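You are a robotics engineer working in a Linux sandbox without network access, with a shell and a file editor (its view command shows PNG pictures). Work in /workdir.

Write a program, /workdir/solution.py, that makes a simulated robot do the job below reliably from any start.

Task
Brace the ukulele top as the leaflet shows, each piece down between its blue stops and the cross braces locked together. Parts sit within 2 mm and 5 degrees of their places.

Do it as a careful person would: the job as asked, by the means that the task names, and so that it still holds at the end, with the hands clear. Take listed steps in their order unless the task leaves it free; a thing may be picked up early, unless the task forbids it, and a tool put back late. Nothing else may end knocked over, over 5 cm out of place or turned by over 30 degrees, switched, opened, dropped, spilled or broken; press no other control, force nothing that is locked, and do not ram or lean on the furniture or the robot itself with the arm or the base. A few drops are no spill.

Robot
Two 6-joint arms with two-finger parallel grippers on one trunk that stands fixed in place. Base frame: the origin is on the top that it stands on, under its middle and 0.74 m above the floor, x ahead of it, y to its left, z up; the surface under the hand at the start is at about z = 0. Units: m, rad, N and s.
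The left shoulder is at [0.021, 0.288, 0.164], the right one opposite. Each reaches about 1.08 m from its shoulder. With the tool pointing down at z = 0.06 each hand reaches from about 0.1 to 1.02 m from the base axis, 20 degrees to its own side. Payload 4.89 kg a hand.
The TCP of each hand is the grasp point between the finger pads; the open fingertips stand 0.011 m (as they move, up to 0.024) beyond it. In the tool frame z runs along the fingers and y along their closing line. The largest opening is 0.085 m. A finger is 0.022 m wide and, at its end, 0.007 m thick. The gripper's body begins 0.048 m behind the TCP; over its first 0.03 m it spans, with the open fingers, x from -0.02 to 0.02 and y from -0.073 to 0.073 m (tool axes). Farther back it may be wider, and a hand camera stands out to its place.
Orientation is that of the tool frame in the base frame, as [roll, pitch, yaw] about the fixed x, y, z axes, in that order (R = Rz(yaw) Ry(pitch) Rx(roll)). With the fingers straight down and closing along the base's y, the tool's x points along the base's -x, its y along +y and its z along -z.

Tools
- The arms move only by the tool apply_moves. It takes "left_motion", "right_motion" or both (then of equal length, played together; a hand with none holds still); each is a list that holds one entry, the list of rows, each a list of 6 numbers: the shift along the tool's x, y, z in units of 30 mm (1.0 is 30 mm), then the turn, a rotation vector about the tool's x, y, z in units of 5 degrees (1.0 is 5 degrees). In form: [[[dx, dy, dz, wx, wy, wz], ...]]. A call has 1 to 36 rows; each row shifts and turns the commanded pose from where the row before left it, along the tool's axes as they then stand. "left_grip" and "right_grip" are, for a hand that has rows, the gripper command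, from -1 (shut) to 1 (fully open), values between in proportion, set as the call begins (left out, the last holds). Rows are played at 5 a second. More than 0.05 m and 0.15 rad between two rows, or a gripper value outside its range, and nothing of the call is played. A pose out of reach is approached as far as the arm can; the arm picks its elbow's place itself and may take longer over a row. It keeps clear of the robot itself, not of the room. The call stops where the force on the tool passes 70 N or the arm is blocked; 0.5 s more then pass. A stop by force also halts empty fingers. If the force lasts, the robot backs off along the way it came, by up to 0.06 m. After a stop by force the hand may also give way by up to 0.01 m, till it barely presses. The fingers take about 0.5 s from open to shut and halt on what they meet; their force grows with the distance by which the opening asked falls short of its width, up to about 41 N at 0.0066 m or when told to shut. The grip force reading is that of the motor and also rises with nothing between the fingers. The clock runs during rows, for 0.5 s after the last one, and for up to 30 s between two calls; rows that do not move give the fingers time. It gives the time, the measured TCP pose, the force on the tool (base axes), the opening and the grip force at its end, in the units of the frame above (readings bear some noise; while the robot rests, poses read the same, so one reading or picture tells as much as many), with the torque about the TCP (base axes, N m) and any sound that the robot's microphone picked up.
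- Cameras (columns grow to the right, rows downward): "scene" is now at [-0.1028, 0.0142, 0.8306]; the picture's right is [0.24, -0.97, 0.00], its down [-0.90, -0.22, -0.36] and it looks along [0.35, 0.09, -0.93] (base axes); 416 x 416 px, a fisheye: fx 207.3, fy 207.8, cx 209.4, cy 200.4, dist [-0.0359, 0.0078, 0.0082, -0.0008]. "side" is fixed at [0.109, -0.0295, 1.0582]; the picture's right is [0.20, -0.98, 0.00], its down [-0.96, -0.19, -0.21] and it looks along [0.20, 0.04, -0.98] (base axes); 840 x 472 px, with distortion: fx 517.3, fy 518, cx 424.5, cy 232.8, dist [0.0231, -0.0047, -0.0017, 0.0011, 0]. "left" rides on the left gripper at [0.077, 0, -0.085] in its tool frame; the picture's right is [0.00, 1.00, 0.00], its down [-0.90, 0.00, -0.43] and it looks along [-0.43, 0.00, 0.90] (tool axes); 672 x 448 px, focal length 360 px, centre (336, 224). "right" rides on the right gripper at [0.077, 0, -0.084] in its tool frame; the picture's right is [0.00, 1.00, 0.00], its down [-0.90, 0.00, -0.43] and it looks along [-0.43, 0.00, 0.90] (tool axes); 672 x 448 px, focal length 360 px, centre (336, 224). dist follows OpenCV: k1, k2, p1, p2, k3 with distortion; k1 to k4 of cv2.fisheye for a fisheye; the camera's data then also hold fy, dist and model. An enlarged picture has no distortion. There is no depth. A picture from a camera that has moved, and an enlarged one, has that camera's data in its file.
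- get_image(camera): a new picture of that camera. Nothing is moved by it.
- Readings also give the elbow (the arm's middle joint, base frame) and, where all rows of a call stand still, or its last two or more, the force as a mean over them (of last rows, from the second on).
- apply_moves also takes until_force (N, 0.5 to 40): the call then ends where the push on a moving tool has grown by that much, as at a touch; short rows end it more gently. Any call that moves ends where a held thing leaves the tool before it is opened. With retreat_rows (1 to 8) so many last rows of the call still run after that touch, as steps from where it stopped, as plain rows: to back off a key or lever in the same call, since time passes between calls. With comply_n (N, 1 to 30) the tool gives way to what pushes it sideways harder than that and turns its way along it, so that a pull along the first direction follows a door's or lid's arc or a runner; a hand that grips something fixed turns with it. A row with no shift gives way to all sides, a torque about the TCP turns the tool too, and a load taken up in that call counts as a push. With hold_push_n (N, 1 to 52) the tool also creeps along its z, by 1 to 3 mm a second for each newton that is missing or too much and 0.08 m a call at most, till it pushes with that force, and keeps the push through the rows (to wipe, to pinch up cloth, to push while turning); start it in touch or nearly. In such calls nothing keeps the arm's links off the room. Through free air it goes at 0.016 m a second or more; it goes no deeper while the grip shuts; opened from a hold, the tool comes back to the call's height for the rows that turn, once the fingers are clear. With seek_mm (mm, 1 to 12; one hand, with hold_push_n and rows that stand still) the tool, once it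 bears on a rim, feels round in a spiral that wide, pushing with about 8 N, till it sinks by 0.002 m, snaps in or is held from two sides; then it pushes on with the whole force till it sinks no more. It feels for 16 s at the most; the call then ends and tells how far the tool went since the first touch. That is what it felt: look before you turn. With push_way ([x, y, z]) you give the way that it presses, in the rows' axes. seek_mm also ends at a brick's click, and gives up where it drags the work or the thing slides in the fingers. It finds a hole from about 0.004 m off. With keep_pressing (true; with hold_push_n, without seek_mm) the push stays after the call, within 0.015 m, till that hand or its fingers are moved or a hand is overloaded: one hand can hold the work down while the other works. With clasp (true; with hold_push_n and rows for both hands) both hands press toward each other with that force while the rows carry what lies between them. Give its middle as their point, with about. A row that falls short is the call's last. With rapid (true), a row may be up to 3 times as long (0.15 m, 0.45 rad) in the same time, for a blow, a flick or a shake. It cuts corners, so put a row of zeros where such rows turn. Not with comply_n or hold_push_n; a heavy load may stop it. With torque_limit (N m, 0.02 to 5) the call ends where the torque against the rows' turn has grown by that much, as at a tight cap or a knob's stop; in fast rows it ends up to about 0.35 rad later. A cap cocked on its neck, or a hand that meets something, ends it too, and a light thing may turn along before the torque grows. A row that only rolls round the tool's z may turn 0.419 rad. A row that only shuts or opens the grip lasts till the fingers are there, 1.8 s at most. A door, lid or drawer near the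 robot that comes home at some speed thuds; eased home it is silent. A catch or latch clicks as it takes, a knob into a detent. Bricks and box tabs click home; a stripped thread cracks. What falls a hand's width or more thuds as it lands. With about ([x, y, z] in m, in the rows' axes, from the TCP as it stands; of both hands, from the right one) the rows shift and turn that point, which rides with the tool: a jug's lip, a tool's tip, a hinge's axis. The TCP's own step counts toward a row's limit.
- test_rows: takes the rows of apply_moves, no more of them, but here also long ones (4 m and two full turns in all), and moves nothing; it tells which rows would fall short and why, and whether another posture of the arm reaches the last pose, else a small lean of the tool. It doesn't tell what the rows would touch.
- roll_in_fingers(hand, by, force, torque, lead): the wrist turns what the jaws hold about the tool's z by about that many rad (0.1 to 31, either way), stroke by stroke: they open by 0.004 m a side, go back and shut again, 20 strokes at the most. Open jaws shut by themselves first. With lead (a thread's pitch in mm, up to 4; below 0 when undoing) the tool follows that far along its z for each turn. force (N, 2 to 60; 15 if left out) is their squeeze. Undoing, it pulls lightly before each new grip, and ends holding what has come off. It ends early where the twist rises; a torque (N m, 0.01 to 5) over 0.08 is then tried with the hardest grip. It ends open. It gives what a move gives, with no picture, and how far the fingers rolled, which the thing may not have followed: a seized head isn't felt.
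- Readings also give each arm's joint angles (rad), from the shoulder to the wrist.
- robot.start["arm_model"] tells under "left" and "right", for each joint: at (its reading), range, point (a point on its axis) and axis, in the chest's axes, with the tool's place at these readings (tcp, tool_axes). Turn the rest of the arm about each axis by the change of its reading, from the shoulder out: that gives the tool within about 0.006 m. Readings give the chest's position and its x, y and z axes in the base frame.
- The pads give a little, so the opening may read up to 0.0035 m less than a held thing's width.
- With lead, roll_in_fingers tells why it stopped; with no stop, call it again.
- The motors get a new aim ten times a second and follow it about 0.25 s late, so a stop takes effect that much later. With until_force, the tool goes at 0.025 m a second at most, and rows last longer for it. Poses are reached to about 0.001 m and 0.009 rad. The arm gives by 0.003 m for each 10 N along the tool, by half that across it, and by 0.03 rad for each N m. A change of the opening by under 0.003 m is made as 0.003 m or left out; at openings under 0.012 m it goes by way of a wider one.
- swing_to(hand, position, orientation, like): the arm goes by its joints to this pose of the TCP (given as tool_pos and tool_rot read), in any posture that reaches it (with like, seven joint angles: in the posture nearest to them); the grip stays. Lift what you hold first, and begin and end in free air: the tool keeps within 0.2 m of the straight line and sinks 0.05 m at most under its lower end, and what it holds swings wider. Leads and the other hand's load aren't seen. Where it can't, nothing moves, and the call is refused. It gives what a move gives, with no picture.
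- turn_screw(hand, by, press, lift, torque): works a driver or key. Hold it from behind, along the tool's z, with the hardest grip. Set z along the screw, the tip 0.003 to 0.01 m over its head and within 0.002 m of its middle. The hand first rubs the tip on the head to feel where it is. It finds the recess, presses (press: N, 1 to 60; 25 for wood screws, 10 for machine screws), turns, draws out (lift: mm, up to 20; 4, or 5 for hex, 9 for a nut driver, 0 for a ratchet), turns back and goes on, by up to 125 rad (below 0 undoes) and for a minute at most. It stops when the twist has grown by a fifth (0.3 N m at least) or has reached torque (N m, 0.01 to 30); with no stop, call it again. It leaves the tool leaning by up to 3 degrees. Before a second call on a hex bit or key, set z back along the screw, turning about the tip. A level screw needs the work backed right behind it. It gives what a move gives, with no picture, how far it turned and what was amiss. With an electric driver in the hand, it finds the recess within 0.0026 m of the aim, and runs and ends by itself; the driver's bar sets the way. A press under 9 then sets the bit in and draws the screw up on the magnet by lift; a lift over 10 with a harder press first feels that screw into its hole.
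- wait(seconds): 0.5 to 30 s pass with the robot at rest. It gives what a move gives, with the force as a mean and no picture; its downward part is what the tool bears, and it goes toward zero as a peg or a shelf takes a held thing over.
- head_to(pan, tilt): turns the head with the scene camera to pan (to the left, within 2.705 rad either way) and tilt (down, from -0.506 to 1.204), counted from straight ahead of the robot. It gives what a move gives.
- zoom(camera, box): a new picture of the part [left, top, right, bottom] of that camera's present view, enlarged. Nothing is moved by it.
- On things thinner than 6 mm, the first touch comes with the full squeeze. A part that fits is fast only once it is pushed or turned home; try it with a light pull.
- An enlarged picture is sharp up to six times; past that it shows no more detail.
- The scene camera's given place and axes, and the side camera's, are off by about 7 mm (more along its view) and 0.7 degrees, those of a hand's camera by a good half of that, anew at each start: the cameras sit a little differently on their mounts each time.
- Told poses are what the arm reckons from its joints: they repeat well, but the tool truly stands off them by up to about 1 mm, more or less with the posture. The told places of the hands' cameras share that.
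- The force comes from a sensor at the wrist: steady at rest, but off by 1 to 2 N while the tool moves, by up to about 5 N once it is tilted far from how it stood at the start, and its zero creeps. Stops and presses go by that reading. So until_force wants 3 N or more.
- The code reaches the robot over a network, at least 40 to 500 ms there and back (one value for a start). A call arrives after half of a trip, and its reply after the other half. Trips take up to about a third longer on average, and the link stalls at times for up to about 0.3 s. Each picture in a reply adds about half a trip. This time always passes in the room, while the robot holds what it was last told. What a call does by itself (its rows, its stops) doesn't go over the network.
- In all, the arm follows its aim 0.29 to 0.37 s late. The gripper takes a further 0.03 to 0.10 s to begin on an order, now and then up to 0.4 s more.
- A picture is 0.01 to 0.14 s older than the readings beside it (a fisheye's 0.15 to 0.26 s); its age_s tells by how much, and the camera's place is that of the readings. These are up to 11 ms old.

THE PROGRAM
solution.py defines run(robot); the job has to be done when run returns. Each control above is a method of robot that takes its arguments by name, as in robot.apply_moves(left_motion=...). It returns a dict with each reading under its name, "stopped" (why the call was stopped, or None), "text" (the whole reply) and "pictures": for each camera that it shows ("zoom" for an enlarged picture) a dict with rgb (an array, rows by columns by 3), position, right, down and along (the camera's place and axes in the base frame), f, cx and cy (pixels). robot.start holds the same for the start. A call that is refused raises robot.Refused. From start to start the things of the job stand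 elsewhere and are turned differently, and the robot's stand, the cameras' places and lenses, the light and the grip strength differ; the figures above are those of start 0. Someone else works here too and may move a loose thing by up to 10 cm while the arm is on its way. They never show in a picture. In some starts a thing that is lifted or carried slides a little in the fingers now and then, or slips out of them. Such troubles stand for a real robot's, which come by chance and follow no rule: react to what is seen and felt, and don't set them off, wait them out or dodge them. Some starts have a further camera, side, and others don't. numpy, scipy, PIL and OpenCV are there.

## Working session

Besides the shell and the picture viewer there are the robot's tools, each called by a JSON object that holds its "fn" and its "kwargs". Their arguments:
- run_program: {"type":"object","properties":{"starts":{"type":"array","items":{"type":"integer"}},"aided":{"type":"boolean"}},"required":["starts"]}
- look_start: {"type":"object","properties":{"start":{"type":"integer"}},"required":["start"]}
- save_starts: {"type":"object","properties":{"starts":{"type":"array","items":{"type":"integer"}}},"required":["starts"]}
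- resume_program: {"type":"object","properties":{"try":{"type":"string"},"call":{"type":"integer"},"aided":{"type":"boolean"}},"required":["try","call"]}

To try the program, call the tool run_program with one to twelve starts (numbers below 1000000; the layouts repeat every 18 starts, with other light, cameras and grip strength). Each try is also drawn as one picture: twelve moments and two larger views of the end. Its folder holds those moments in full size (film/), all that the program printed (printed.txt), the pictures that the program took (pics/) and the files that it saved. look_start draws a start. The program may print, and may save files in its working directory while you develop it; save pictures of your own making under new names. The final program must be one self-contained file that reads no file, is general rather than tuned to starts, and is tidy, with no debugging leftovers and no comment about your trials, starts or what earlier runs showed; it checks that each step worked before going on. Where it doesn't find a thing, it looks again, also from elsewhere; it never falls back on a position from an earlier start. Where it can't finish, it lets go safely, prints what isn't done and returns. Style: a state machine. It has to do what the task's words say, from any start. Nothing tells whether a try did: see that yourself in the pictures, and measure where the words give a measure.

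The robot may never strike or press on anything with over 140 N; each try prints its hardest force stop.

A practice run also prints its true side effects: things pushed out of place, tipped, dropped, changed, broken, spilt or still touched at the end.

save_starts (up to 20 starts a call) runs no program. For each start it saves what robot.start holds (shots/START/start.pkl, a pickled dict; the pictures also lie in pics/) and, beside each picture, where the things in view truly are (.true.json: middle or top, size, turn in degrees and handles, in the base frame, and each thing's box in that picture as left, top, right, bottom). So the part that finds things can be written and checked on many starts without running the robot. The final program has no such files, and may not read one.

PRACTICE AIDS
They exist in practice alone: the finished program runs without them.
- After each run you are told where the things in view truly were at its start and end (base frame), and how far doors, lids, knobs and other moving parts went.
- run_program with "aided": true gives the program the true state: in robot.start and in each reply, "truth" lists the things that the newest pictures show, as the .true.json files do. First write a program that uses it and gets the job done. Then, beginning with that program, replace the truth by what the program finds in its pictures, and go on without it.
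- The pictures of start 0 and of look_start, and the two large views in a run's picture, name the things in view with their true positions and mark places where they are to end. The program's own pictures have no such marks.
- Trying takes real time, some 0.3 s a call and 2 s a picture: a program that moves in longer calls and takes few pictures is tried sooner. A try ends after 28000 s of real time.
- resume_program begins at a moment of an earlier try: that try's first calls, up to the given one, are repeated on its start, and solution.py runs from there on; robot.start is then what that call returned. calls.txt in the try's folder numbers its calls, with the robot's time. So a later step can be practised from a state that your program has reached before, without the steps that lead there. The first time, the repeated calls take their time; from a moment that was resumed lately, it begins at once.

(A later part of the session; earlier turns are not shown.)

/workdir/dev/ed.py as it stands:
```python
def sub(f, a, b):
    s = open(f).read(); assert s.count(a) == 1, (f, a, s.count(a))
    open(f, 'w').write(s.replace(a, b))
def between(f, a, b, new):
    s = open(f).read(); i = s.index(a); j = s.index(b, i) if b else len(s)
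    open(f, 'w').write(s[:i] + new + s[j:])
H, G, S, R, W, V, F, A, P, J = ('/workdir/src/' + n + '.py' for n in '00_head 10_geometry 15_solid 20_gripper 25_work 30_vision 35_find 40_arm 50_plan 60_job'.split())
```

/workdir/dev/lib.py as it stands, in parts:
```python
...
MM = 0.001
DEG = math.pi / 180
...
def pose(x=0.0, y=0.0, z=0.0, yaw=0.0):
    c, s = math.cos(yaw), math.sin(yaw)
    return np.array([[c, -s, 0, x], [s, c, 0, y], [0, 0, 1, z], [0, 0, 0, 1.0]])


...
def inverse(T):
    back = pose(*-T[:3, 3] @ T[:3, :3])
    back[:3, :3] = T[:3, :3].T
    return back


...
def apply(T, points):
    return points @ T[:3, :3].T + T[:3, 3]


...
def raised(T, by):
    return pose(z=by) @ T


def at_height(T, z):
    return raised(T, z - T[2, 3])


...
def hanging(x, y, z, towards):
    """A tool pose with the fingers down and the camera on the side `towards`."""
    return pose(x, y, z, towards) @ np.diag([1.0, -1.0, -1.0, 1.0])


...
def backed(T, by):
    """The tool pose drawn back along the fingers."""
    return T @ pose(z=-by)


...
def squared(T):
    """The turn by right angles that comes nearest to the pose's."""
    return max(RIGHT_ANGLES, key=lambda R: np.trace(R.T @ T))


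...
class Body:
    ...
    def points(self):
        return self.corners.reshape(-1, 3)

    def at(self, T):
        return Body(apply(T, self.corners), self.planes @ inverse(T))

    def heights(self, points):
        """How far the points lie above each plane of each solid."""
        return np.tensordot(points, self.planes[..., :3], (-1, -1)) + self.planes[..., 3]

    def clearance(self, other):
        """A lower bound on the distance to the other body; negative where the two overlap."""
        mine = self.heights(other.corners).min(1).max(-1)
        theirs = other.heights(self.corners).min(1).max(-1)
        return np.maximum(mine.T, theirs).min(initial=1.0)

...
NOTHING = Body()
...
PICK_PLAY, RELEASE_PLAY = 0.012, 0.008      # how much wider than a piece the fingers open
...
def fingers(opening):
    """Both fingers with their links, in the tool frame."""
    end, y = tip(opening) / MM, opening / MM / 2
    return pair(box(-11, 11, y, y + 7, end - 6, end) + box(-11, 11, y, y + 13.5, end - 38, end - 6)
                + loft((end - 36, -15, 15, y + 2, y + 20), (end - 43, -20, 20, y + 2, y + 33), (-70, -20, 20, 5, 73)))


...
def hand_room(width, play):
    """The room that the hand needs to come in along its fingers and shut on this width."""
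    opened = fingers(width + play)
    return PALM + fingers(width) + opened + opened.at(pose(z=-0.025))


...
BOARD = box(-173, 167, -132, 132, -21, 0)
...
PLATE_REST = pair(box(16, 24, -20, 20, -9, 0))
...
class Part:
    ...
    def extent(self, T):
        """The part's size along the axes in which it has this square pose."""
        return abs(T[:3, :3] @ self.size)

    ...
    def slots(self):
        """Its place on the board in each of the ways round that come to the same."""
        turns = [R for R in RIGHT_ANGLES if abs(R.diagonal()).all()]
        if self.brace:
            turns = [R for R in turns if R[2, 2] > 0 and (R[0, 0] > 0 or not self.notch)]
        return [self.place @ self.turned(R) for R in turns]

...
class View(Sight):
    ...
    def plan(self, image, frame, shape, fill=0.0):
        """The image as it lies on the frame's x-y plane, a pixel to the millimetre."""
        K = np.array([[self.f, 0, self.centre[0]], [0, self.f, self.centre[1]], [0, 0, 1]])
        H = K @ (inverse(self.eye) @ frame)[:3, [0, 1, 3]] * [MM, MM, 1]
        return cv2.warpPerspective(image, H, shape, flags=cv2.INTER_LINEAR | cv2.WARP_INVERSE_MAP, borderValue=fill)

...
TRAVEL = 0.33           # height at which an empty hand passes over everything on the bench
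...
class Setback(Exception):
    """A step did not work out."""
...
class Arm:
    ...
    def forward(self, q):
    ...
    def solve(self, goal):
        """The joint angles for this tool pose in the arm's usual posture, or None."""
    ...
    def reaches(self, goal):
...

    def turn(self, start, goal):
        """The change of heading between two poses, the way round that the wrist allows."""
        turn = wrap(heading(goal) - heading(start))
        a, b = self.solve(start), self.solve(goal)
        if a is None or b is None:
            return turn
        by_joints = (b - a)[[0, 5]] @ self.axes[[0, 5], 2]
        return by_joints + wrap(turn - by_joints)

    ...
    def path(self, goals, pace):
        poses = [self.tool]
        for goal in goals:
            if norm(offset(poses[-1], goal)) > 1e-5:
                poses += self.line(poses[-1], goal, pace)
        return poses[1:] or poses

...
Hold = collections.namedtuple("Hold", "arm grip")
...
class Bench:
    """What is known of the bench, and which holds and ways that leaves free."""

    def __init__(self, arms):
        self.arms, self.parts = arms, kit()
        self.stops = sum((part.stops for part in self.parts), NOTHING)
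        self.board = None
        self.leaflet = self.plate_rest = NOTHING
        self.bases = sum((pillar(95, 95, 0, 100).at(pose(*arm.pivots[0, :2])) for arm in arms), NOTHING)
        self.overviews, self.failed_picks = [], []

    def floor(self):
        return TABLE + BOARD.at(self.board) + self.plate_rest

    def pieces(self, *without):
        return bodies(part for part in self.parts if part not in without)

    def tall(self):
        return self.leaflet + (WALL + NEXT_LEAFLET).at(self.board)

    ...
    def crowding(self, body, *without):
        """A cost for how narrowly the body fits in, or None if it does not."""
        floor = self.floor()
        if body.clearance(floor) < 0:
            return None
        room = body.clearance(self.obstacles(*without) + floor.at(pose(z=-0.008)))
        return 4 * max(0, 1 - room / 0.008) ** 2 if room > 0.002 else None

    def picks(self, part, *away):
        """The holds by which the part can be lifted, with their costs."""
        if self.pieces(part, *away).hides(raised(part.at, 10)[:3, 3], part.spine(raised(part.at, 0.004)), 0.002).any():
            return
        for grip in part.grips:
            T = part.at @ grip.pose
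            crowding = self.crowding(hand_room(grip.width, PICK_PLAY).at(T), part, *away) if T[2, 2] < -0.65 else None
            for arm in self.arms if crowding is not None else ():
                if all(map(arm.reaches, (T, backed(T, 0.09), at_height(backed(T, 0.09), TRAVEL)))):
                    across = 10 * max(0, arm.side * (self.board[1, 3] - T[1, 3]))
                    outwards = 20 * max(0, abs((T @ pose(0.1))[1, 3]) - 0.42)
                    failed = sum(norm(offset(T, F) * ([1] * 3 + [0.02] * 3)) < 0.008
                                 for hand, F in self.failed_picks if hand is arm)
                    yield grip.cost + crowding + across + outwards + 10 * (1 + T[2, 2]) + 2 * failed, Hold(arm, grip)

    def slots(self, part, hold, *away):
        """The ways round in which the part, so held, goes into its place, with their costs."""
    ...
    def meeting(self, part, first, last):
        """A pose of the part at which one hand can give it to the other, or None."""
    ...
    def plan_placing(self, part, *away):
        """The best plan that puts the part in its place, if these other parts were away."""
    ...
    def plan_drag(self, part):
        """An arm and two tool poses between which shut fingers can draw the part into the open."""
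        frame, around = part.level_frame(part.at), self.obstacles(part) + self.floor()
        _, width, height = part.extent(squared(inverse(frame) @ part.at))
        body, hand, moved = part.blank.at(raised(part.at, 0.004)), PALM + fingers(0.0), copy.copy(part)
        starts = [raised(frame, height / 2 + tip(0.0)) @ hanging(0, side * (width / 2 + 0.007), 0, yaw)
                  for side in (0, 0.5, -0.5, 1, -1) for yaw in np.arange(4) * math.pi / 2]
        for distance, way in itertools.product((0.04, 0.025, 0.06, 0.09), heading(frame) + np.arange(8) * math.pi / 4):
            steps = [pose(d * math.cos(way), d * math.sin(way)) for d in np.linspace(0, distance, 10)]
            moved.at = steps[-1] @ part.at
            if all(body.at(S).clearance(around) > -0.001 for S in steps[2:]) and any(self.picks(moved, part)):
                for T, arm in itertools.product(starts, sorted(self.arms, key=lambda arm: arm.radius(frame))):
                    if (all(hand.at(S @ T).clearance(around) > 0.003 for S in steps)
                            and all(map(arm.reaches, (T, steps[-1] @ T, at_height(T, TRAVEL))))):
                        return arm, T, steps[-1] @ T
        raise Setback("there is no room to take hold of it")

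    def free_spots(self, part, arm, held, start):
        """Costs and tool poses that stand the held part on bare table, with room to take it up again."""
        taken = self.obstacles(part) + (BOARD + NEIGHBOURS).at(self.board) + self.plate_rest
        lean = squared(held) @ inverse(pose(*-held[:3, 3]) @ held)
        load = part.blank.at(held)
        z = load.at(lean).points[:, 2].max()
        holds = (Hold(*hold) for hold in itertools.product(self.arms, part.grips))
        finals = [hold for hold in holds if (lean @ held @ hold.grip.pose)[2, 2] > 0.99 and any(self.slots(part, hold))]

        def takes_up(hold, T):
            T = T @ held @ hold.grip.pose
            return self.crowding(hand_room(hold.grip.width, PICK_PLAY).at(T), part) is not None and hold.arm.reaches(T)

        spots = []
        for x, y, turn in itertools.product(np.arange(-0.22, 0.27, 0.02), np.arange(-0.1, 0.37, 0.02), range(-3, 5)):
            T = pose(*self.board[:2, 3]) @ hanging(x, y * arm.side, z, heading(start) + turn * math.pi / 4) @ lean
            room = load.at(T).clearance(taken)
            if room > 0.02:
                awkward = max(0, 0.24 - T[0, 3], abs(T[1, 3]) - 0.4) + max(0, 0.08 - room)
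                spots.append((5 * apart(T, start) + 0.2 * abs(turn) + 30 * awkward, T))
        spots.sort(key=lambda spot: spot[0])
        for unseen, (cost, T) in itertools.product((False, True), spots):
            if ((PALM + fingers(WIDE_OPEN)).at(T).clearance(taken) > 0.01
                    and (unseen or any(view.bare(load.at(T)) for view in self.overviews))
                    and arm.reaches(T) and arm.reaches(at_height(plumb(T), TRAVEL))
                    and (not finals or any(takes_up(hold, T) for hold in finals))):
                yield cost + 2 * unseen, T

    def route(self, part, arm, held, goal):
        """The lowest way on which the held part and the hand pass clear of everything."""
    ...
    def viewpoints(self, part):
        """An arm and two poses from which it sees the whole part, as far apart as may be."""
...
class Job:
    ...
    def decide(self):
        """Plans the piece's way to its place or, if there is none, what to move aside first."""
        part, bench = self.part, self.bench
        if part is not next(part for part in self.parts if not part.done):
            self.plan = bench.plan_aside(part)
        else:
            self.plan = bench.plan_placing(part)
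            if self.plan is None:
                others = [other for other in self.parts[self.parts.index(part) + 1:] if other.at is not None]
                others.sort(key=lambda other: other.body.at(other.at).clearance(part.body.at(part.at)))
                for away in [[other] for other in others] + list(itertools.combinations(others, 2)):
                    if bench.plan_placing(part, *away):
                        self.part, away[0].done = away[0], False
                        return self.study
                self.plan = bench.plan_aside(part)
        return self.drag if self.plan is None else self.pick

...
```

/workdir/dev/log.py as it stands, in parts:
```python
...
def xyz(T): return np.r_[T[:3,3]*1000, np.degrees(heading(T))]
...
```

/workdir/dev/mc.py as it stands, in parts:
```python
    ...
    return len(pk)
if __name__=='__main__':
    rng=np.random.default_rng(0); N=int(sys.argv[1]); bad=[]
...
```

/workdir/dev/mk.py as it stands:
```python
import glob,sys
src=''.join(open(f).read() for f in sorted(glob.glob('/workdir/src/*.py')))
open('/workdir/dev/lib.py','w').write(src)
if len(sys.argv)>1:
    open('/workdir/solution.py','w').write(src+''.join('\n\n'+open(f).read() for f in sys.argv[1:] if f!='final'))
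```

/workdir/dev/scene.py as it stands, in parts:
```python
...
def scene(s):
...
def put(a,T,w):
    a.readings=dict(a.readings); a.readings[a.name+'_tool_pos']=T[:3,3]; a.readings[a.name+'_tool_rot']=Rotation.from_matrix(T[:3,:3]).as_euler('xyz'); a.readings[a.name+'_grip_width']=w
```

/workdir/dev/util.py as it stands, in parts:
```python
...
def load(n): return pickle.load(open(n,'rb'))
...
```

```bash
cd /workdir; cat > dev/mc3.py <<'E'
# planner on random layouts
from scene import *
import random
RANGES=[((-110,70),(230,290),(-125,-55)),((-170,60),(-230,-190),(-20,20)),((-110,30),(-325,-250),(-45,45)),((60,260),(-320,-150),(-180,180)),((40,190),(220,300),(-135,-50)),((-260,240),(80,360),(-180,180))]
def free(b,p,T,gap):
    B=p.blank.at(T)
    return B.clearance(b.pieces(p))>gap and B.clearance(BOARD.at(b.board))>gap and B.clearance(b.leaflet)>0.02 and B.clearance(b.bases)>0.05 and T[0,3]>0.1 and (p.foot or B.clearance(b.plate_rest)>gap) and B.clearance(b.tall())>0.02
def layout(seed):
    R=random.Random(seed); job=scene(R.randrange(18)); b=job.bench
    while True:
        for p in job.parts: p.at=None
        b.plate_rest=NOTHING
        for p,(x,y,a) in zip(job.parts,RANGES):
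            for _ in range(200):
                T=pose(b.board[0,3]+R.uniform(*x)*MM,b.board[1,3]+R.uniform(*y)*MM,p.foot,(R.uniform(*a)+180*(R.random()<.2))*DEG)
                if free(b,p,T,0.015): p.at=T; break
            else: break
            if p.foot: b.plate_rest=PLATE_REST.at(T)
        else: return job,R
def sim(seed):
    job,R=layout(seed); b=job.bench; out=[]; moved=R.choice(job.parts[1:]) if R.random()<.7 else None
    for step in range(14):
        undone=[p for p in job.parts if not p.done]
        if not undone: return True,out
        job.part=undone[0]
        if job.part is moved:
            moved=None; p=job.part
            for _ in range(50):
                d,w=R.uniform(.03,.1),R.uniform(0,6.3); T=pose(d*math.cos(w),d*math.sin(w))@p.at@pose(yaw=R.uniform(-.3,.3))
                if free(b,p,T,0.008): p.at=T; break
        try:
            for _ in range(3):
                b.viewpoints(job.part); st=job.decide()
                if st.__name__!='study': break
            p=job.part
            if st.__name__=='drag':
                a,s,g=b.plan_drag(p); p.at=g@inverse(s)@p.at; out.append('drag '+p.name[:3]); continue
            pl=job.plan; a,g=pl.first; put(a,p.at@g.pose,g.width)
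            if pl.meeting is not None:
                b.route(p,a,inverse(g.pose),pl.meeting@g.pose); a,g=pl.last; put(a,pl.meeting@g.pose,g.width); out.append('relay')
            if pl.slot is None:
                c,T=next(b.free_spots(p,a,inverse(g.pose),a.tool),(0,None))
                if T is None: raise Setback('no spot')
                b.route(p,a,inverse(g.pose),raised(T,.03)); p.at=T@inverse(g.pose); out.append(f'aside {p.name[:3]}{a.name[0]} w{g.width*1000:.0f} c{pl.cost:.0f}')
            else:
                b.route(p,a,inverse(g.pose),raised(b.board@pl.slot@g.pose,0.03)); p.at=b.board@p.place; p.done=True
                if pl.cost>4.5: out.append(f'{p.name[:3]}{a.name[0]} c{pl.cost:.0f} w{g.width*1000:.0f} x{g.pose[0,3]*1000:.0f}')
        except Setback as e:
            out.append(f'SETBACK {job.part.name} {xyz(job.part.at).round()} {e}'); job.part.tries+=1
            if job.part.tries>2: return False,out
    return False,out
if __name__=='__main__':
    for seed in range(int(sys.argv[1]),int(sys.argv[2])):
        t0=time.time(); ok,out=sim(seed); print(seed,'ok' if ok else 'FAIL',round(time.time()-t0),'; '.join(out),flush=True)
E
export OMP_NUM_THREADS=1 OPENBLAS_NUM_THREADS=1; (python3 dev/mc3.py 0 80 > /tmp/mcA.txt 2>&1 &) ; (python3 dev/mc3.py 80 160 > /tmp/mcB.txt 2>&1 &); sleep 570; cat /tmp/mcA.txt /tmp/mcB.txt | cut -c1-220
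```

```text
0 ok 9 
1 ok 9 
2 ok 48 aside bril w64 c7
3 ok 11 
4 ok 12 aside necl w28 c7
5 ok 10 
6 ok 48 aside bril w64 c8
7 FAIL 90 aside necl w28 c4; aside necl w28 c4; aside necl w28 c4; aside necl w28 c4; aside necl w28 c4; aside necl w28 c4; aside necl w28 c4; aside necl w28 c4; aside necl w28 c4; aside necl w28 c4; aside necl w28 c4; a
8 FAIL 14 SETBACK straight brace [ 607. -236.    0.   -5.] there is no room to take hold of it; SETBACK straight brace [ 607. -236.    0.   -5.] there is no room to take hold of it; SETBACK straight brace [ 607. -236.   
9 ok 10 
10 ok 8 
11 ok 9 
12 ok 47 aside bril w64 c7
13 ok 22 aside uppr w8 c3
14 ok 16 aside necl w28 c4
15 ok 26 aside bril w64 c8
16 ok 13 aside necl w44 c11
17 ok 15 aside necl w28 c7
18 ok 66 aside bril w64 c7
19 ok 14 aside necl w44 c7
20 ok 10 
21 ok 8 necl c6 w28 x-18
22 ok 9 
23 ok 16 aside necl w28 c6
24 ok 12 aside necl w28 c6
25 ok 5 
26 ok 12 aside necl w28 c10
80 ok 12 
81 ok 27 uppl c6 w8 x60; aside strr w8 c7; aside necl w28 c6
82 ok 16 aside necl w28 c6
83 ok 22 aside endl w14 c3
84 ok 15 aside necl w28 c6
85 ok 8 
86 ok 14 aside necl w28 c7
87 ok 16 uppl c6 w8 x60; aside necl w28 c6
88 ok 12 
89 ok 8 
90 ok 17 aside necl w44 c7
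91 ok 12 uppl c6 w8 x60; aside necl w44 c7
92 ok 10 
93 ok 6 bril c5 w24 x8
94 ok 72 aside bril w64 c7; aside necl w44 c10
95 ok 8 
96 ok 10 
97 ok 9 
98 ok 24 aside uppr w8 c3
99 ok 15 aside necl w44 c7
100 ok 16 aside necl w28 c8
101 ok 8 
102 ok 17 aside necl w28 c7
103 ok 7 
104 ok 18 aside uppr w8 c7; aside necl w44 c10
105 ok 15 aside necl w28 c6
106 ok 20 aside uppr w8 c3
107 ok 16 aside endl w14 c3
108 ok 13 aside necl w28 c6
109 ok 9 
110 ok 22 aside endl w14 c3; aside necl w28 c7
111 ok 16 aside necl w28 c5
112 ok 14 aside necl w28 c7
113 ok 27 aside endl w14 c3; aside uppr w8 c8; aside necl w28 c7
114 ok 12 aside necl w28 c10
```

```bash
cd /workdir; cat > dev/t17.py <<'E'
import mc3
from mc3 import *
keep={}
_l=mc3.layout
def lay(seed):
    keep['j']=_l(seed); return keep['j']
mc3.layout=lay
for seed in map(int,sys.argv[1:]):
    job,_=_l(seed); print(seed,job.bench.board[:2,3],xyz(pose(*job.bench.leaflet.points[:8].mean(0))),[(p.name[:3],xyz(p.at).round().tolist()) for p in job.parts])
    print(sim(seed)); job=keep['j'][0]; b=job.bench
    print([(p.name[:3],p.done,xyz(p.at).round().tolist()) for p in job.parts if not p.done])
    p=[p for p in job.parts if not p.done][0]
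    print(p.name,len(list(b.picks(p))),[ (q.name[:3],round(p.blank.at(p.at).clearance(q.blank.at(q.at))*1000)) for q in job.parts if q is not p],p.blank.at(p.at).clearance(b.leaflet))
    for g in p.grips:
        T=p.at@g.pose
        if T[2,2]<-.99 and g.depth>0.003 and abs(g.pose[0,3])<.02: print(xyz(g.pose).round(),g.width,round(g.depth,3),b.crowding(hand_room(g.width,PICK_PLAY).at(T),p),[[a.reaches(X) for X in (T,backed(T,.09),at_height(T,TRAVEL))] for a in job.arms],[len(list(b.slots(p,Hold(a,g)))) for a in job.arms])
E
OMP_NUM_THREADS=1 python3 dev/t17.py 7 8 | cut -c1-300
```

```text
7 [0.32 0.12] [643.97 176.85 135.     0.  ] [('bri', [379.0, 370.0, 9.0, -122.0]), ('low', [168.0, -97.0, 0.0, -10.0]), ('upp', [290.0, -204.0, 0.0, -172.0]), ('str', [486.0, -107.0, 0.0, 22.0]), ('end', [465.0, 381.0, 0.0, -82.0]), ('nec', [324.0, 414.0, 0.0, -12.0])]
(False, ['aside necl w28 c4', 'aside necl w28 c4', 'aside necl w28 c4', 'aside necl w28 c4', 'aside necl w28 c4', 'aside necl w28 c4', 'aside necl w28 c4', 'aside necl w28 c4', 'aside necl w28 c4', 'aside necl w28 c4', 'aside necl w28 c4', 'aside necl w28 c4', 'aside necl w28 c4', 'aside necl w28 c4
[('bri', False, [379.0, 370.0, 9.0, -122.0]), ('low', False, [168.0, -97.0, 0.0, -10.0]), ('upp', False, [290.0, -204.0, 0.0, -172.0]), ('str', False, [486.0, -107.0, 0.0, 22.0]), ('end', False, [465.0, 381.0, 0.0, -82.0]), ('nec', False, [318.0, 396.0, 0.0, -12.0])]
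bridge plate 33 [('low', 459), ('upp', 521), ('str', 450), ('end', 50), ('nec', 28)] 0.11811656823616279
[ 0.  0. 18.  0.] 0.024 0.01 None [[False, False, False], [True, True, True]] [0, 0]
[ 0.  0. 25.  0.] 0.024 0.004 None [[False, False, False], [True, True, True]] [2, 2]
[ 8.  0. 18.  0.] 0.024 0.01 None [[False, False, False], [True, True, True]] [0, 0]
[ 8.  0. 25.  0.] 0.024 0.004 None [[False, False, False], [True, True, True]] [2, 2]
[-8.  0. 18.  0.] 0.024 0.01 None [[False, False, False], [True, True, True]] [0, 0]
[-8.  0. 25.  0.] 0.024 0.004 None [[False, False, False], [True, True, True]] [2, 2]
[18.  0. 18.  0.] 0.024 0.01 None [[False, False, False], [True, True, True]] [0, 0]
[18.  0. 25.  0.] 0.024 0.004 None [[False, False, False], [True, True, True]] [0, 0]
[-18.   0.  18.   0.] 0.024 0.01 None [[False, False, False], [True, True, True]] [0, 0]
[-18.   0.  25.   0.] 0.024 0.004 None [[False, False, False], [True, True, True]] [0, 0]
[ 0.  0. 13. 90.] 0.064 0.01 0 [[False, False, False], [True, True, True]] [0, 0]
[ 0.  0. 19. 90.] 0.064 0.004 0 [[False, False, False], [True, True, True]] [0, 0]
[ 0.  8. 13. 90.] 0.064 0.01 0 [[False, False, False], [True, True, True]] [0, 0]
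[ 0.  8. 19. 90.] 0.064 0.004 0 [[False, False, False], [True, True, True]] [0, 0]
[ 0. -8. 13. 90.] 0.064 0.01 0 [[False, False, False], [True, True, True]] [0, 0]
[ 0. -8. 19. 90.] 0.064 0.004 0 [[False, False, False], [True, True, True]] [0, 0]
[  0.   0.  18. 180.] 0.024 0.01 None [[False, False, False], [True, True, True]] [0, 0]
[  0.   0.  25. 180.] 0.024 0.004 None [[False, False, False], [True, True, True]] [2, 2]
[ -8.   0.  18. 180.] 0.024 0.01 None [[False, False, False], [True, True, True]] [0, 0]
[ -8.   0.  25. 180.] 0.024 0.004 None [[False, False, False], [True, True, True]] [2, 2]
[  8.   0.  18. 180.] 0.024 0.01 None [[False, False, False], [True, True, True]] [0, 0]
[  8.   0.  25. 180.] 0.024 0.004 None [[False, False, False], [True, True, True]] [2, 2]
[-18.   0.  18. 180.] 0.024 0.01 None [[False, False, False], [True, True, True]] [0, 0]
[-18.   0.  25. 180.] 0.024 0.004 None [[False, False, False], [True, True, True]] [0, 0]
[ 18.   0.  18. 180.] 0.024 0.01 None [[False, False, False], [True, True, True]] [0, 0]
[ 18.   0.  25. 180.] 0.024 0.004 None [[False, False, False], [True, True, True]] [0, 0]
[  0.   0.  13. -90.] 0.064 0.01 0 [[False, False, False], [True, True, True]] [0, 0]
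[  0.   0.  19. -90.] 0.064 0.004 0 [[False, False, False], [True, True, True]] [0, 0]
[  0.  -8.  13. -90.] 0.064 0.01 0 [[False, False, False], [True, True, True]] [0, 0]
[  0.  -8.  19. -90.] 0.064 0.004 0 [[False, False, False], [True, True, True]] [0, 0]
[  0.   8.  13. -90.] 0.064 0.01 0 [[False, False, False], [True, True, True]] [0, 0]
[  0.   8.  19. -90.] 0.064 0.004 0 [[False, False, False], [True, True, True]] [0, 0]
8 [0.37 0.02] [681.88  25.7  135.     0.  ] [('bri', [325.0, 269.0, 9.0, 69.0]), ('low', [229.0, -182.0, 0.0, 0.0]), ('upp', [262.0, -272.0, 0.0, -10.0]), ('str', [607.0, -236.0, 0.0, -5.0]), ('end', [513.0, 278.0, 0.0, -95.0]), ('nec', [301.0, 328.0, 0.0, 39.0])]
(False, ['SETBACK straight brace [ 607. -236.    0.   -5.] there is no room to take hold of it', 'SETBACK straight brace [ 607. -236.    0.   -5.] there is no room to take hold of it', 'SETBACK straight brace [ 607. -236.    0.   -5.] there is no room to take hold of it'])
[('str', False, [607.0, -236.0, 0.0, -5.0]), ('end', False, [513.0, 278.0, 0.0, -95.0]), ('nec', False, [301.0, 328.0, 0.0, 39.0])]
straight brace 0 [('bri', 155), ('low', 171), ('upp', 287), ('end', 473), ('nec', 566)] 0.047814614530991895
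[ 0.  0. 27.  0.] 0.008 0.012 None [[False, False, True], [False, False, False]] [2, 2]
[ 0.  0. 32.  0.] 0.008 0.007 None [[False, False, True], [False, False, False]] [2, 2]
[ 8.  0. 27.  0.] 0.008 0.012 None [[False, False, True], [False, False, False]] [2, 2]
[ 8.  0. 32.  0.] 0.008 0.007 None [[False, False, True], [False, False, False]] [2, 2]
[-8.  0. 27.  0.] 0.008 0.012 None [[False, False, True], [False, False, False]] [2, 2]
[-8.  0. 32.  0.] 0.008 0.007 None [[False, False, True], [False, False, False]] [2, 2]
[18.  0. 27.  0.] 0.008 0.012 None [[False, False, True], [False, False, False]] [2, 2]
[18.  0. 32.  0.] 0.008 0.007 None [[False, False, True], [False, False, False]] [2, 2]
[  0.   0.  27. 180.] 0.008 0.012 None [[False, False, True], [False, False, False]] [2, 2]
[  0.   0.  32. 180.] 0.008 0.007 None [[False, False, True], [False, False, False]] [2, 2]
[ -8.   0.  27. 180.] 0.008 0.012 None [[False, False, True], [False, False, False]] [2, 2]
[ -8.   0.  32. 180.] 0.008 0.007 None [[False, False, True], [False, False, False]] [2, 2]
[  8.   0.  27. 180.] 0.008 0.012 None [[False, False, True], [False, False, False]] [2, 2]
[  8.   0.  32. 180.] 0.008 0.007 None [[False, False, True], [False, False, False]] [2, 2]
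[-18.   0.  27. 180.] 0.008 0.012 None [[False, True, True], [False, True, False]] [2, 2]
[-18.   0.  32. 180.] 0.008 0.007 None [[False, True, True], [False, True, False]] [2, 2]
```

```bash
cd /workdir; cat > dev/t18.py <<'E'
from mc3 import *
job,_=layout(8); b=job.bench
for p in job.parts[:3]: p.at=b.board@p.place; p.done=True
p=job.parts[3]; a=job.arms[0]
print(b.leaflet.points[:8])
for g in p.grips:
    T=p.at@g.pose
    if T[2,2]<-.65 and abs(g.pose[0,3])>.015 and g.depth>.01:
        q=a.solve(T)
        print(xyz(T).round(),round(T[2,2],2),round(hand_room(g.width,PICK_PLAY).at(T).clearance(b.leaflet)*1000),b.crowding(hand_room(g.width,PICK_PLAY).at(T),p),[a.reaches(X) for X in (T,backed(T,.09),at_height(T,TRAVEL))], (a.tall.heights(a.forward(q)[1][3:]).max(-1).min(-1)*1000).round())
print(apply(inverse(a.home),a.pivots)*1000)
E
OMP_NUM_THREADS=1 python3 dev/t18.py; sleep 400; grep -c ok /tmp/mcA.txt /tmp/mcB.txt; grep -h 'FAIL\|SETBACK\|drag\|relay' /tmp/mcA.txt /tmp/mcB.txt | cut -c1-200
```

```text
[[ 0.54 -0.18  0.  ]
 [ 0.58  0.25  0.  ]
 [ 0.74 -0.2   0.  ]
 [ 0.79  0.23  0.  ]
 [ 0.67 -0.19  0.27]
 [ 0.72  0.24  0.27]
 [ 0.68 -0.19  0.27]
 [ 0.73  0.24  0.27]]
[ 627. -237.   30.   -5.] -0.88 -21 None [False, False, True] [132.  65.  52.]
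[ 588. -234.   30.   -5.] -0.88 -20 None [True, True, True] [199. 219.  81.]
[ 625. -237.   27.   -5.] -1.0 -21 None [False, False, True] [196. 126.  52.]
[ 631. -238.   29.   -5.] -0.97 -21 None [False, False, True] [191.  74.  52.]
[ 637. -238.   30.   -5.] -0.88 -21 None [False, False, True] [122.  65.  52.]
[ 637. -238.   27.   -5.] -1.0 -21 None [False, False, True] [195. 115.  52.]
[ 631. -238.   29.   -5.] -0.97 -21 None [False, True, True] [197. 158.  53.]
[ 643. -239.   29.   -5.] -0.97 -21 None [False, False, True] [179.  68.  52.]
[ 626. -237.   30.   -5.] -0.88 -20 None [False, True, True] [198. 185.  53.]
[ 649. -239.   30.   -5.] -0.88 -22 None [False, False, False] [110.  64.  51.]
[ 588. -234.   30.  175.] -0.88 -20 None [True, True, True] [199. 218.  81.]
[ 627. -237.   30.  175.] -0.88 -21 None [False, False, True] [131.  65.  52.]
[ 590. -234.   27.  175.] -1.0 -20 None [False, True, True] [197. 158.  53.]
[ 584. -233.   29.  175.] -0.97 -20 None [True, True, True] [199. 200.  61.]
[ 578. -233.   30.  175.] -0.88 -20 None [True, True, True] [200. 227.  90.]
[ 578. -233.   27.  175.] -1.0 -20 None [False, True, True] [198. 168.  53.]
[ 584. -233.   29.  175.] -0.97 -21 None [False, False, True] [195. 116.  52.]
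[ 572. -232.   29.  175.] -0.97 -20 None [True, True, True] [200. 211.  72.]
[ 589. -234.   30.  175.] -0.88 -21 None [False, False, True] [168.  66.  52.]
[ 566. -232.   30.  175.] -0.88 -15 None [True, True, True] [208. 238. 101.]
[[ 487.04 -141.41  142.28]
 [ 489.2    -3.41  142.2 ]
 [ 487.75 -134.67 -282.72]
 [  97.95 -128.58 -242.12]
 [  99.9    -1.58 -242.2 ]
 [  -0.1     0.02 -142.2 ]]
/tmp/mcA.txt:50
/tmp/mcB.txt:50
7 FAIL 90 aside necl w28 c4; aside necl w28 c4; aside necl w28 c4; aside necl w28 c4; aside necl w28 c4; aside necl w28 c4; aside necl w28 c4; aside necl w28 c4; aside necl w28 c4; aside necl w28 c4; 
8 FAIL 14 SETBACK straight brace [ 607. -236.    0.   -5.] there is no room to take hold of it; SETBACK straight brace [ 607. -236.    0.   -5.] there is no room to take hold of it; SETBACK straight b
46 ok 71 aside bril w24 c8; drag str; aside strr w8 c7; aside necl w28 c6
125 FAIL 196 aside uppr w8 c4; aside uppr w8 c3; aside uppr w8 c3; aside uppr w8 c3; aside uppr w8 c3; aside uppr w8 c3; aside uppr w8 c3; aside uppr w8 c3; aside uppr w8 c3; aside uppr w8 c3; aside u
126 ok 19 aside necl w28 c4; drag low
```

```bash
cd /workdir; grep -c ok /tmp/mcA.txt /tmp/mcB.txt; grep -h 'FAIL\|SETBACK\|drag\|relay' /tmp/mcA.txt /tmp/mcB.txt | cut -c1-200; pkill -f mc3.py; cat > /tmp/e.py <<'E'
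import sys; sys.path.insert(0,'/workdir/dev')
from ed import *
sub(P,'''    """What is known of the bench, and which holds and ways that leaves free."""
''','''    """What is known of the bench, and which holds and ways that leaves free.

    `wanted` is the room that is being cleared so that a hand can get at the next piece.
    """
''')
sub(P,'self.leaflet = self.plate_rest = NOTHING','self.leaflet = self.plate_rest = self.wanted = NOTHING')
sub(P,'''            room = load.at(T).clearance(taken)
''','''            room = load.at(T).clearance(taken + self.wanted)
''')
sub(J,'''            self.plan = bench.plan_placing(part)
            if self.plan is None:''','''            self.plan, bench.wanted = bench.plan_placing(part), NOTHING
            if self.plan is None:''')
sub(J,'''                    if bench.plan_placing(part, *away):
                        self.part, away[0].done = away[0], False
''','''                    plan = bench.plan_placing(part, *away)
                    if plan:
                        grip = plan.first.grip
                        bench.wanted = hand_room(grip.width, PICK_PLAY).at(part.at @ grip.pose)
                        self.part, away[0].done = away[0], False
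''')
sub(P,'''        _, width, height = part.extent(squared(inverse(frame) @ part.at))''','''        length, width, height = part.extent(squared(inverse(frame) @ part.at))''')
sub(P,'''hanging(0, side * (width / 2 + 0.007), 0, yaw)
                  for side in (0, 0.5, -0.5, 1, -1) for yaw in np.arange(4) * math.pi / 2]''','''hanging(end * length, side * (width / 2 + 0.007), 0, yaw)
                  for end in (0, 0.25, -0.25, 0.42, -0.42) for side in (0, 0.5, -0.5, 1, -1)
                  for yaw in np.arange(4) * math.pi / 2]''')
E
python3 /tmp/e.py; python3 dev/mk.py; export OMP_NUM_THREADS=1; for s in 7 8 125; do python3 dev/mc3.py $s $((s+1)) | cut -c1-300; done
```

```text
/tmp/mcA.txt:50
/tmp/mcB.txt:51
7 FAIL 90 aside necl w28 c4; aside necl w28 c4; aside necl w28 c4; aside necl w28 c4; aside necl w28 c4; aside necl w28 c4; aside necl w28 c4; aside necl w28 c4; aside necl w28 c4; aside necl w28 c4; 
8 FAIL 14 SETBACK straight brace [ 607. -236.    0.   -5.] there is no room to take hold of it; SETBACK straight brace [ 607. -236.    0.   -5.] there is no room to take hold of it; SETBACK straight b
46 ok 71 aside bril w24 c8; drag str; aside strr w8 c7; aside necl w28 c6
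125 FAIL 196 aside uppr w8 c4; aside uppr w8 c3; aside uppr w8 c3; aside uppr w8 c3; aside uppr w8 c3; aside uppr w8 c3; aside uppr w8 c3; aside uppr w8 c3; aside uppr w8 c3; aside uppr w8 c3; aside u
126 ok 19 aside necl w28 c4; drag low
7 ok 26 aside necl w28 c6; aside uppr w8 c6
8 ok 20 drag str; aside strr w8 c6
125 FAIL 174 aside uppr w8 c4; aside uppr w8 c3; aside uppr w8 c3; aside uppr w8 c3; aside uppr w8 c3; aside uppr w8 c3; aside uppr w8 c3; aside uppr w8 c3; aside uppr w8 c3; aside uppr w8 c3; aside uppr w8 c3; aside uppr w8 c3
```

```bash
cd /workdir; cat > dev/t18.py <<'E'
from mc3 import *
job,_=layout(125); b=job.bench
print(b.board[:2,3],[(p.name[:3],xyz(p.at).round().tolist()) for p in job.parts])
_f=b.free_spots
def f(part,arm,held,start):
    for c,T in _f(part,arm,held,start):
        print('spot',part.name,xyz(T@held).round(),round(c,1),len(b.wanted.corners),part.blank.at(T@held).clearance(b.wanted)); yield c,T
b.free_spots=f
_p=b.plan_placing
def g(part,*away):
    r=_p(part,*away); print('plan',part.name,[a.name for a in away],r and (r.cost,r.first.arm.name,xyz(part.at@r.first.grip.pose).round())); return r
b.plan_placing=g
import mc3
mc3.layout=lambda s:(job,_)
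import builtins
mc3.range=lambda n: builtins.range(4 if n==14 else n)
print(sim(125))
E
OMP_NUM_THREADS=1 python3 dev/t18.py
```

```text
[0.37 0.02] [('bri', [298.0, 294.0, 9.0, -104.0]), ('low', [279.0, -190.0, 0.0, -175.0]), ('upp', [357.0, -297.0, 0.0, 0.0]), ('str', [445.0, -225.0, 0.0, 8.0]), ('end', [502.0, 314.0, 0.0, -103.0]), ('nec', [226.0, 265.0, 0.0, 4.0])]
plan bridge plate [] (np.float64(2.8480208053007128), 'left', array([ 298.,  294.,   34., -104.]))
plan lower cross brace [] (np.float64(0.8027024674897165), 'right', array([ 261., -191.,   27., -175.]))
plan upper cross brace [] None
plan upper cross brace ['straight brace'] None
plan upper cross brace ['neck block'] None
plan upper cross brace ['end block'] None
plan upper cross brace ['straight brace', 'neck block'] None
plan upper cross brace ['straight brace', 'end block'] None
plan upper cross brace ['neck block', 'end block'] None
spot upper cross brace [ 513. -304.    0.    0.] 3.2 0 1.0
spot upper cross brace [ 513. -304.    0.    0.] 3.2 0 1.0
plan upper cross brace [] None
plan upper cross brace ['straight brace'] None
plan upper cross brace ['neck block'] None
plan upper cross brace ['end block'] None
plan upper cross brace ['straight brace', 'neck block'] None
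plan upper cross brace ['straight brace', 'end block'] None
plan upper cross brace ['neck block', 'end block'] None
spot upper cross brace [ 513. -304.    0.    0.] 2.4 0 1.0
spot upper cross brace [ 513. -304.    0.    0.] 2.4 0 1.0
(False, ['aside uppr w8 c4', 'aside uppr w8 c3'])
```

```bash
cd /workdir; cat > dev/t18.py <<'E'
from mc3 import *
job,_=layout(125); b=job.bench
for p in job.parts[:2]: p.at=b.board@p.place; p.done=True
p=job.parts[2]; print(b.leaflet.points[:4])
for at in (p.at,pose(.513,-.304)):
  for a in job.arms:
    for g in p.grips:
        T=at@g.pose; sl=list(b.slots(p,Hold(a,g)))
        if T[2,2]<-.99 and sl and g.depth>.01: print(a.name,xyz(g.pose).round(),b.crowding(hand_room(g.width,PICK_PLAY).at(T),p),[a.reaches(X) for X in (T,backed(T,.09),at_height(T,TRAVEL))],sl[0][0])
  print()
E
OMP_NUM_THREADS=1 python3 dev/t18.py
```

```text
[[ 0.54 -0.18  0.  ]
 [ 0.58  0.25  0.  ]
 [ 0.74 -0.2   0.  ]
 [ 0.79  0.23  0.  ]]
right [18.  0. 27.  0.] 0 [False, False, False] 0.10296259244162932
right [60.  0. 27.  0.] 0 [False, False, False] 1.6866953740860768
left [18.  0. 27.  0.] 0 [False, False, False] 0.10296259244162932
left [60.  0. 27.  0.] 0 [False, False, False] 1.6866953740860768
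left [-45.   0.  27. 180.] 0 [False, False, False] 0.0625000000000131
left [-60.   0.  27. 180.] 0 [False, False, False] 0

right [18.  0. 27.  0.] 0 [False, False, False] 0.10296259244162932
right [60.  0. 27.  0.] 0 [False, False, False] 1.6866953740860768
left [18.  0. 27.  0.] 0 [False, False, False] 0.10296259244162932
left [60.  0. 27.  0.] 0 [True, True, False] 1.6866953740860768
left [-45.   0.  27. 180.] 0 [False, False, False] 0.0625000000000131
left [-60.   0.  27. 180.] 0 [False, False, False] 0
```

```bash
cd /workdir; cat > /tmp/e.py <<'E'
import sys; sys.path.insert(0,'/workdir/dev')
from ed import *
sub(A,'''    def turn(self, start, goal):''','''    def approaches(self, goal):
        """Whether the hand can come down from travelling height and go in along its fingers."""
        return all(map(self.reaches, (goal, backed(goal, 0.09), at_height(backed(goal, 0.09), TRAVEL))))

    def turn(self, start, goal):''')
sub(P,'if all(map(arm.reaches, (T, backed(T, 0.09), at_height(backed(T, 0.09), TRAVEL)))):','if arm.approaches(T):')
sub(P,'''            return self.crowding(hand_room(hold.grip.width, PICK_PLAY).at(T), part) is not None and hold.arm.reaches(T)''','''            crowding = self.crowding(hand_room(hold.grip.width, PICK_PLAY).at(T), part)
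            return crowding is not None and hold.arm.approaches(T)''')
E
python3 /tmp/e.py; python3 dev/mk.py; export OMP_NUM_THREADS=1; python3 dev/mc3.py 125 126; python3 - <<'E'
import pickle
s=pickle.load(open('/workdir/shots/0/start.pkl','rb')); print(s['arm_model']['right']['range'])
E
(python3 dev/mc3.py 160 260 > /tmp/mcA.txt 2>&1 &) ; (python3 dev/mc3.py 260 360 > /tmp/mcB.txt 2>&1 &); sleep 500
```

```text
125 ok 21 aside uppr w8 c4
[[-2.96706, 2.96706], [-1.65806, 1.95477], [0.0, 0.0], [0.03491, 2.86234], [-1.15192, 4.76475], [-2.96706, 2.96706], [-3.05433, 3.05433]]
```

```bash
sleep 575; grep -c ok /tmp/mcA.txt /tmp/mcB.txt; grep -h 'FAIL\|SETBACK\|drag\|relay\|Error' /tmp/mcA.txt /tmp/mcB.txt | cut -c1-200
```

```text
/tmp/mcA.txt:44
/tmp/mcB.txt:48
281 ok 14 drag low; aside necl w28 c6
```

```bash
sleep 575; grep -c ok /tmp/mcA.txt /tmp/mcB.txt; grep -h 'FAIL\|SETBACK\|drag\|relay\|Error' /tmp/mcA.txt /tmp/mcB.txt | cut -c1-200
```

```text
/tmp/mcA.txt:69
/tmp/mcB.txt:72
214 ok 21 aside necl w28 c3; drag str; aside necl w28 c6
281 ok 14 drag low; aside necl w28 c6
```

```bash
cd /workdir; grep -c ok /tmp/mcA.txt /tmp/mcB.txt; grep -h 'FAIL\|SETBACK\|Error' /tmp/mcA.txt /tmp/mcB.txt | cut -c1-200; pkill -f mc3.py; ls runs/029_start13 | grep -v pkl; python3 dev/mk.py dev/log.py dev/trace.py; cp -r src dev/src_030
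```

```text
/tmp/mcA.txt:69
/tmp/mcB.txt:74
calls.txt
film
film.png
log.txt
pics
printed.txt
solution.py
```

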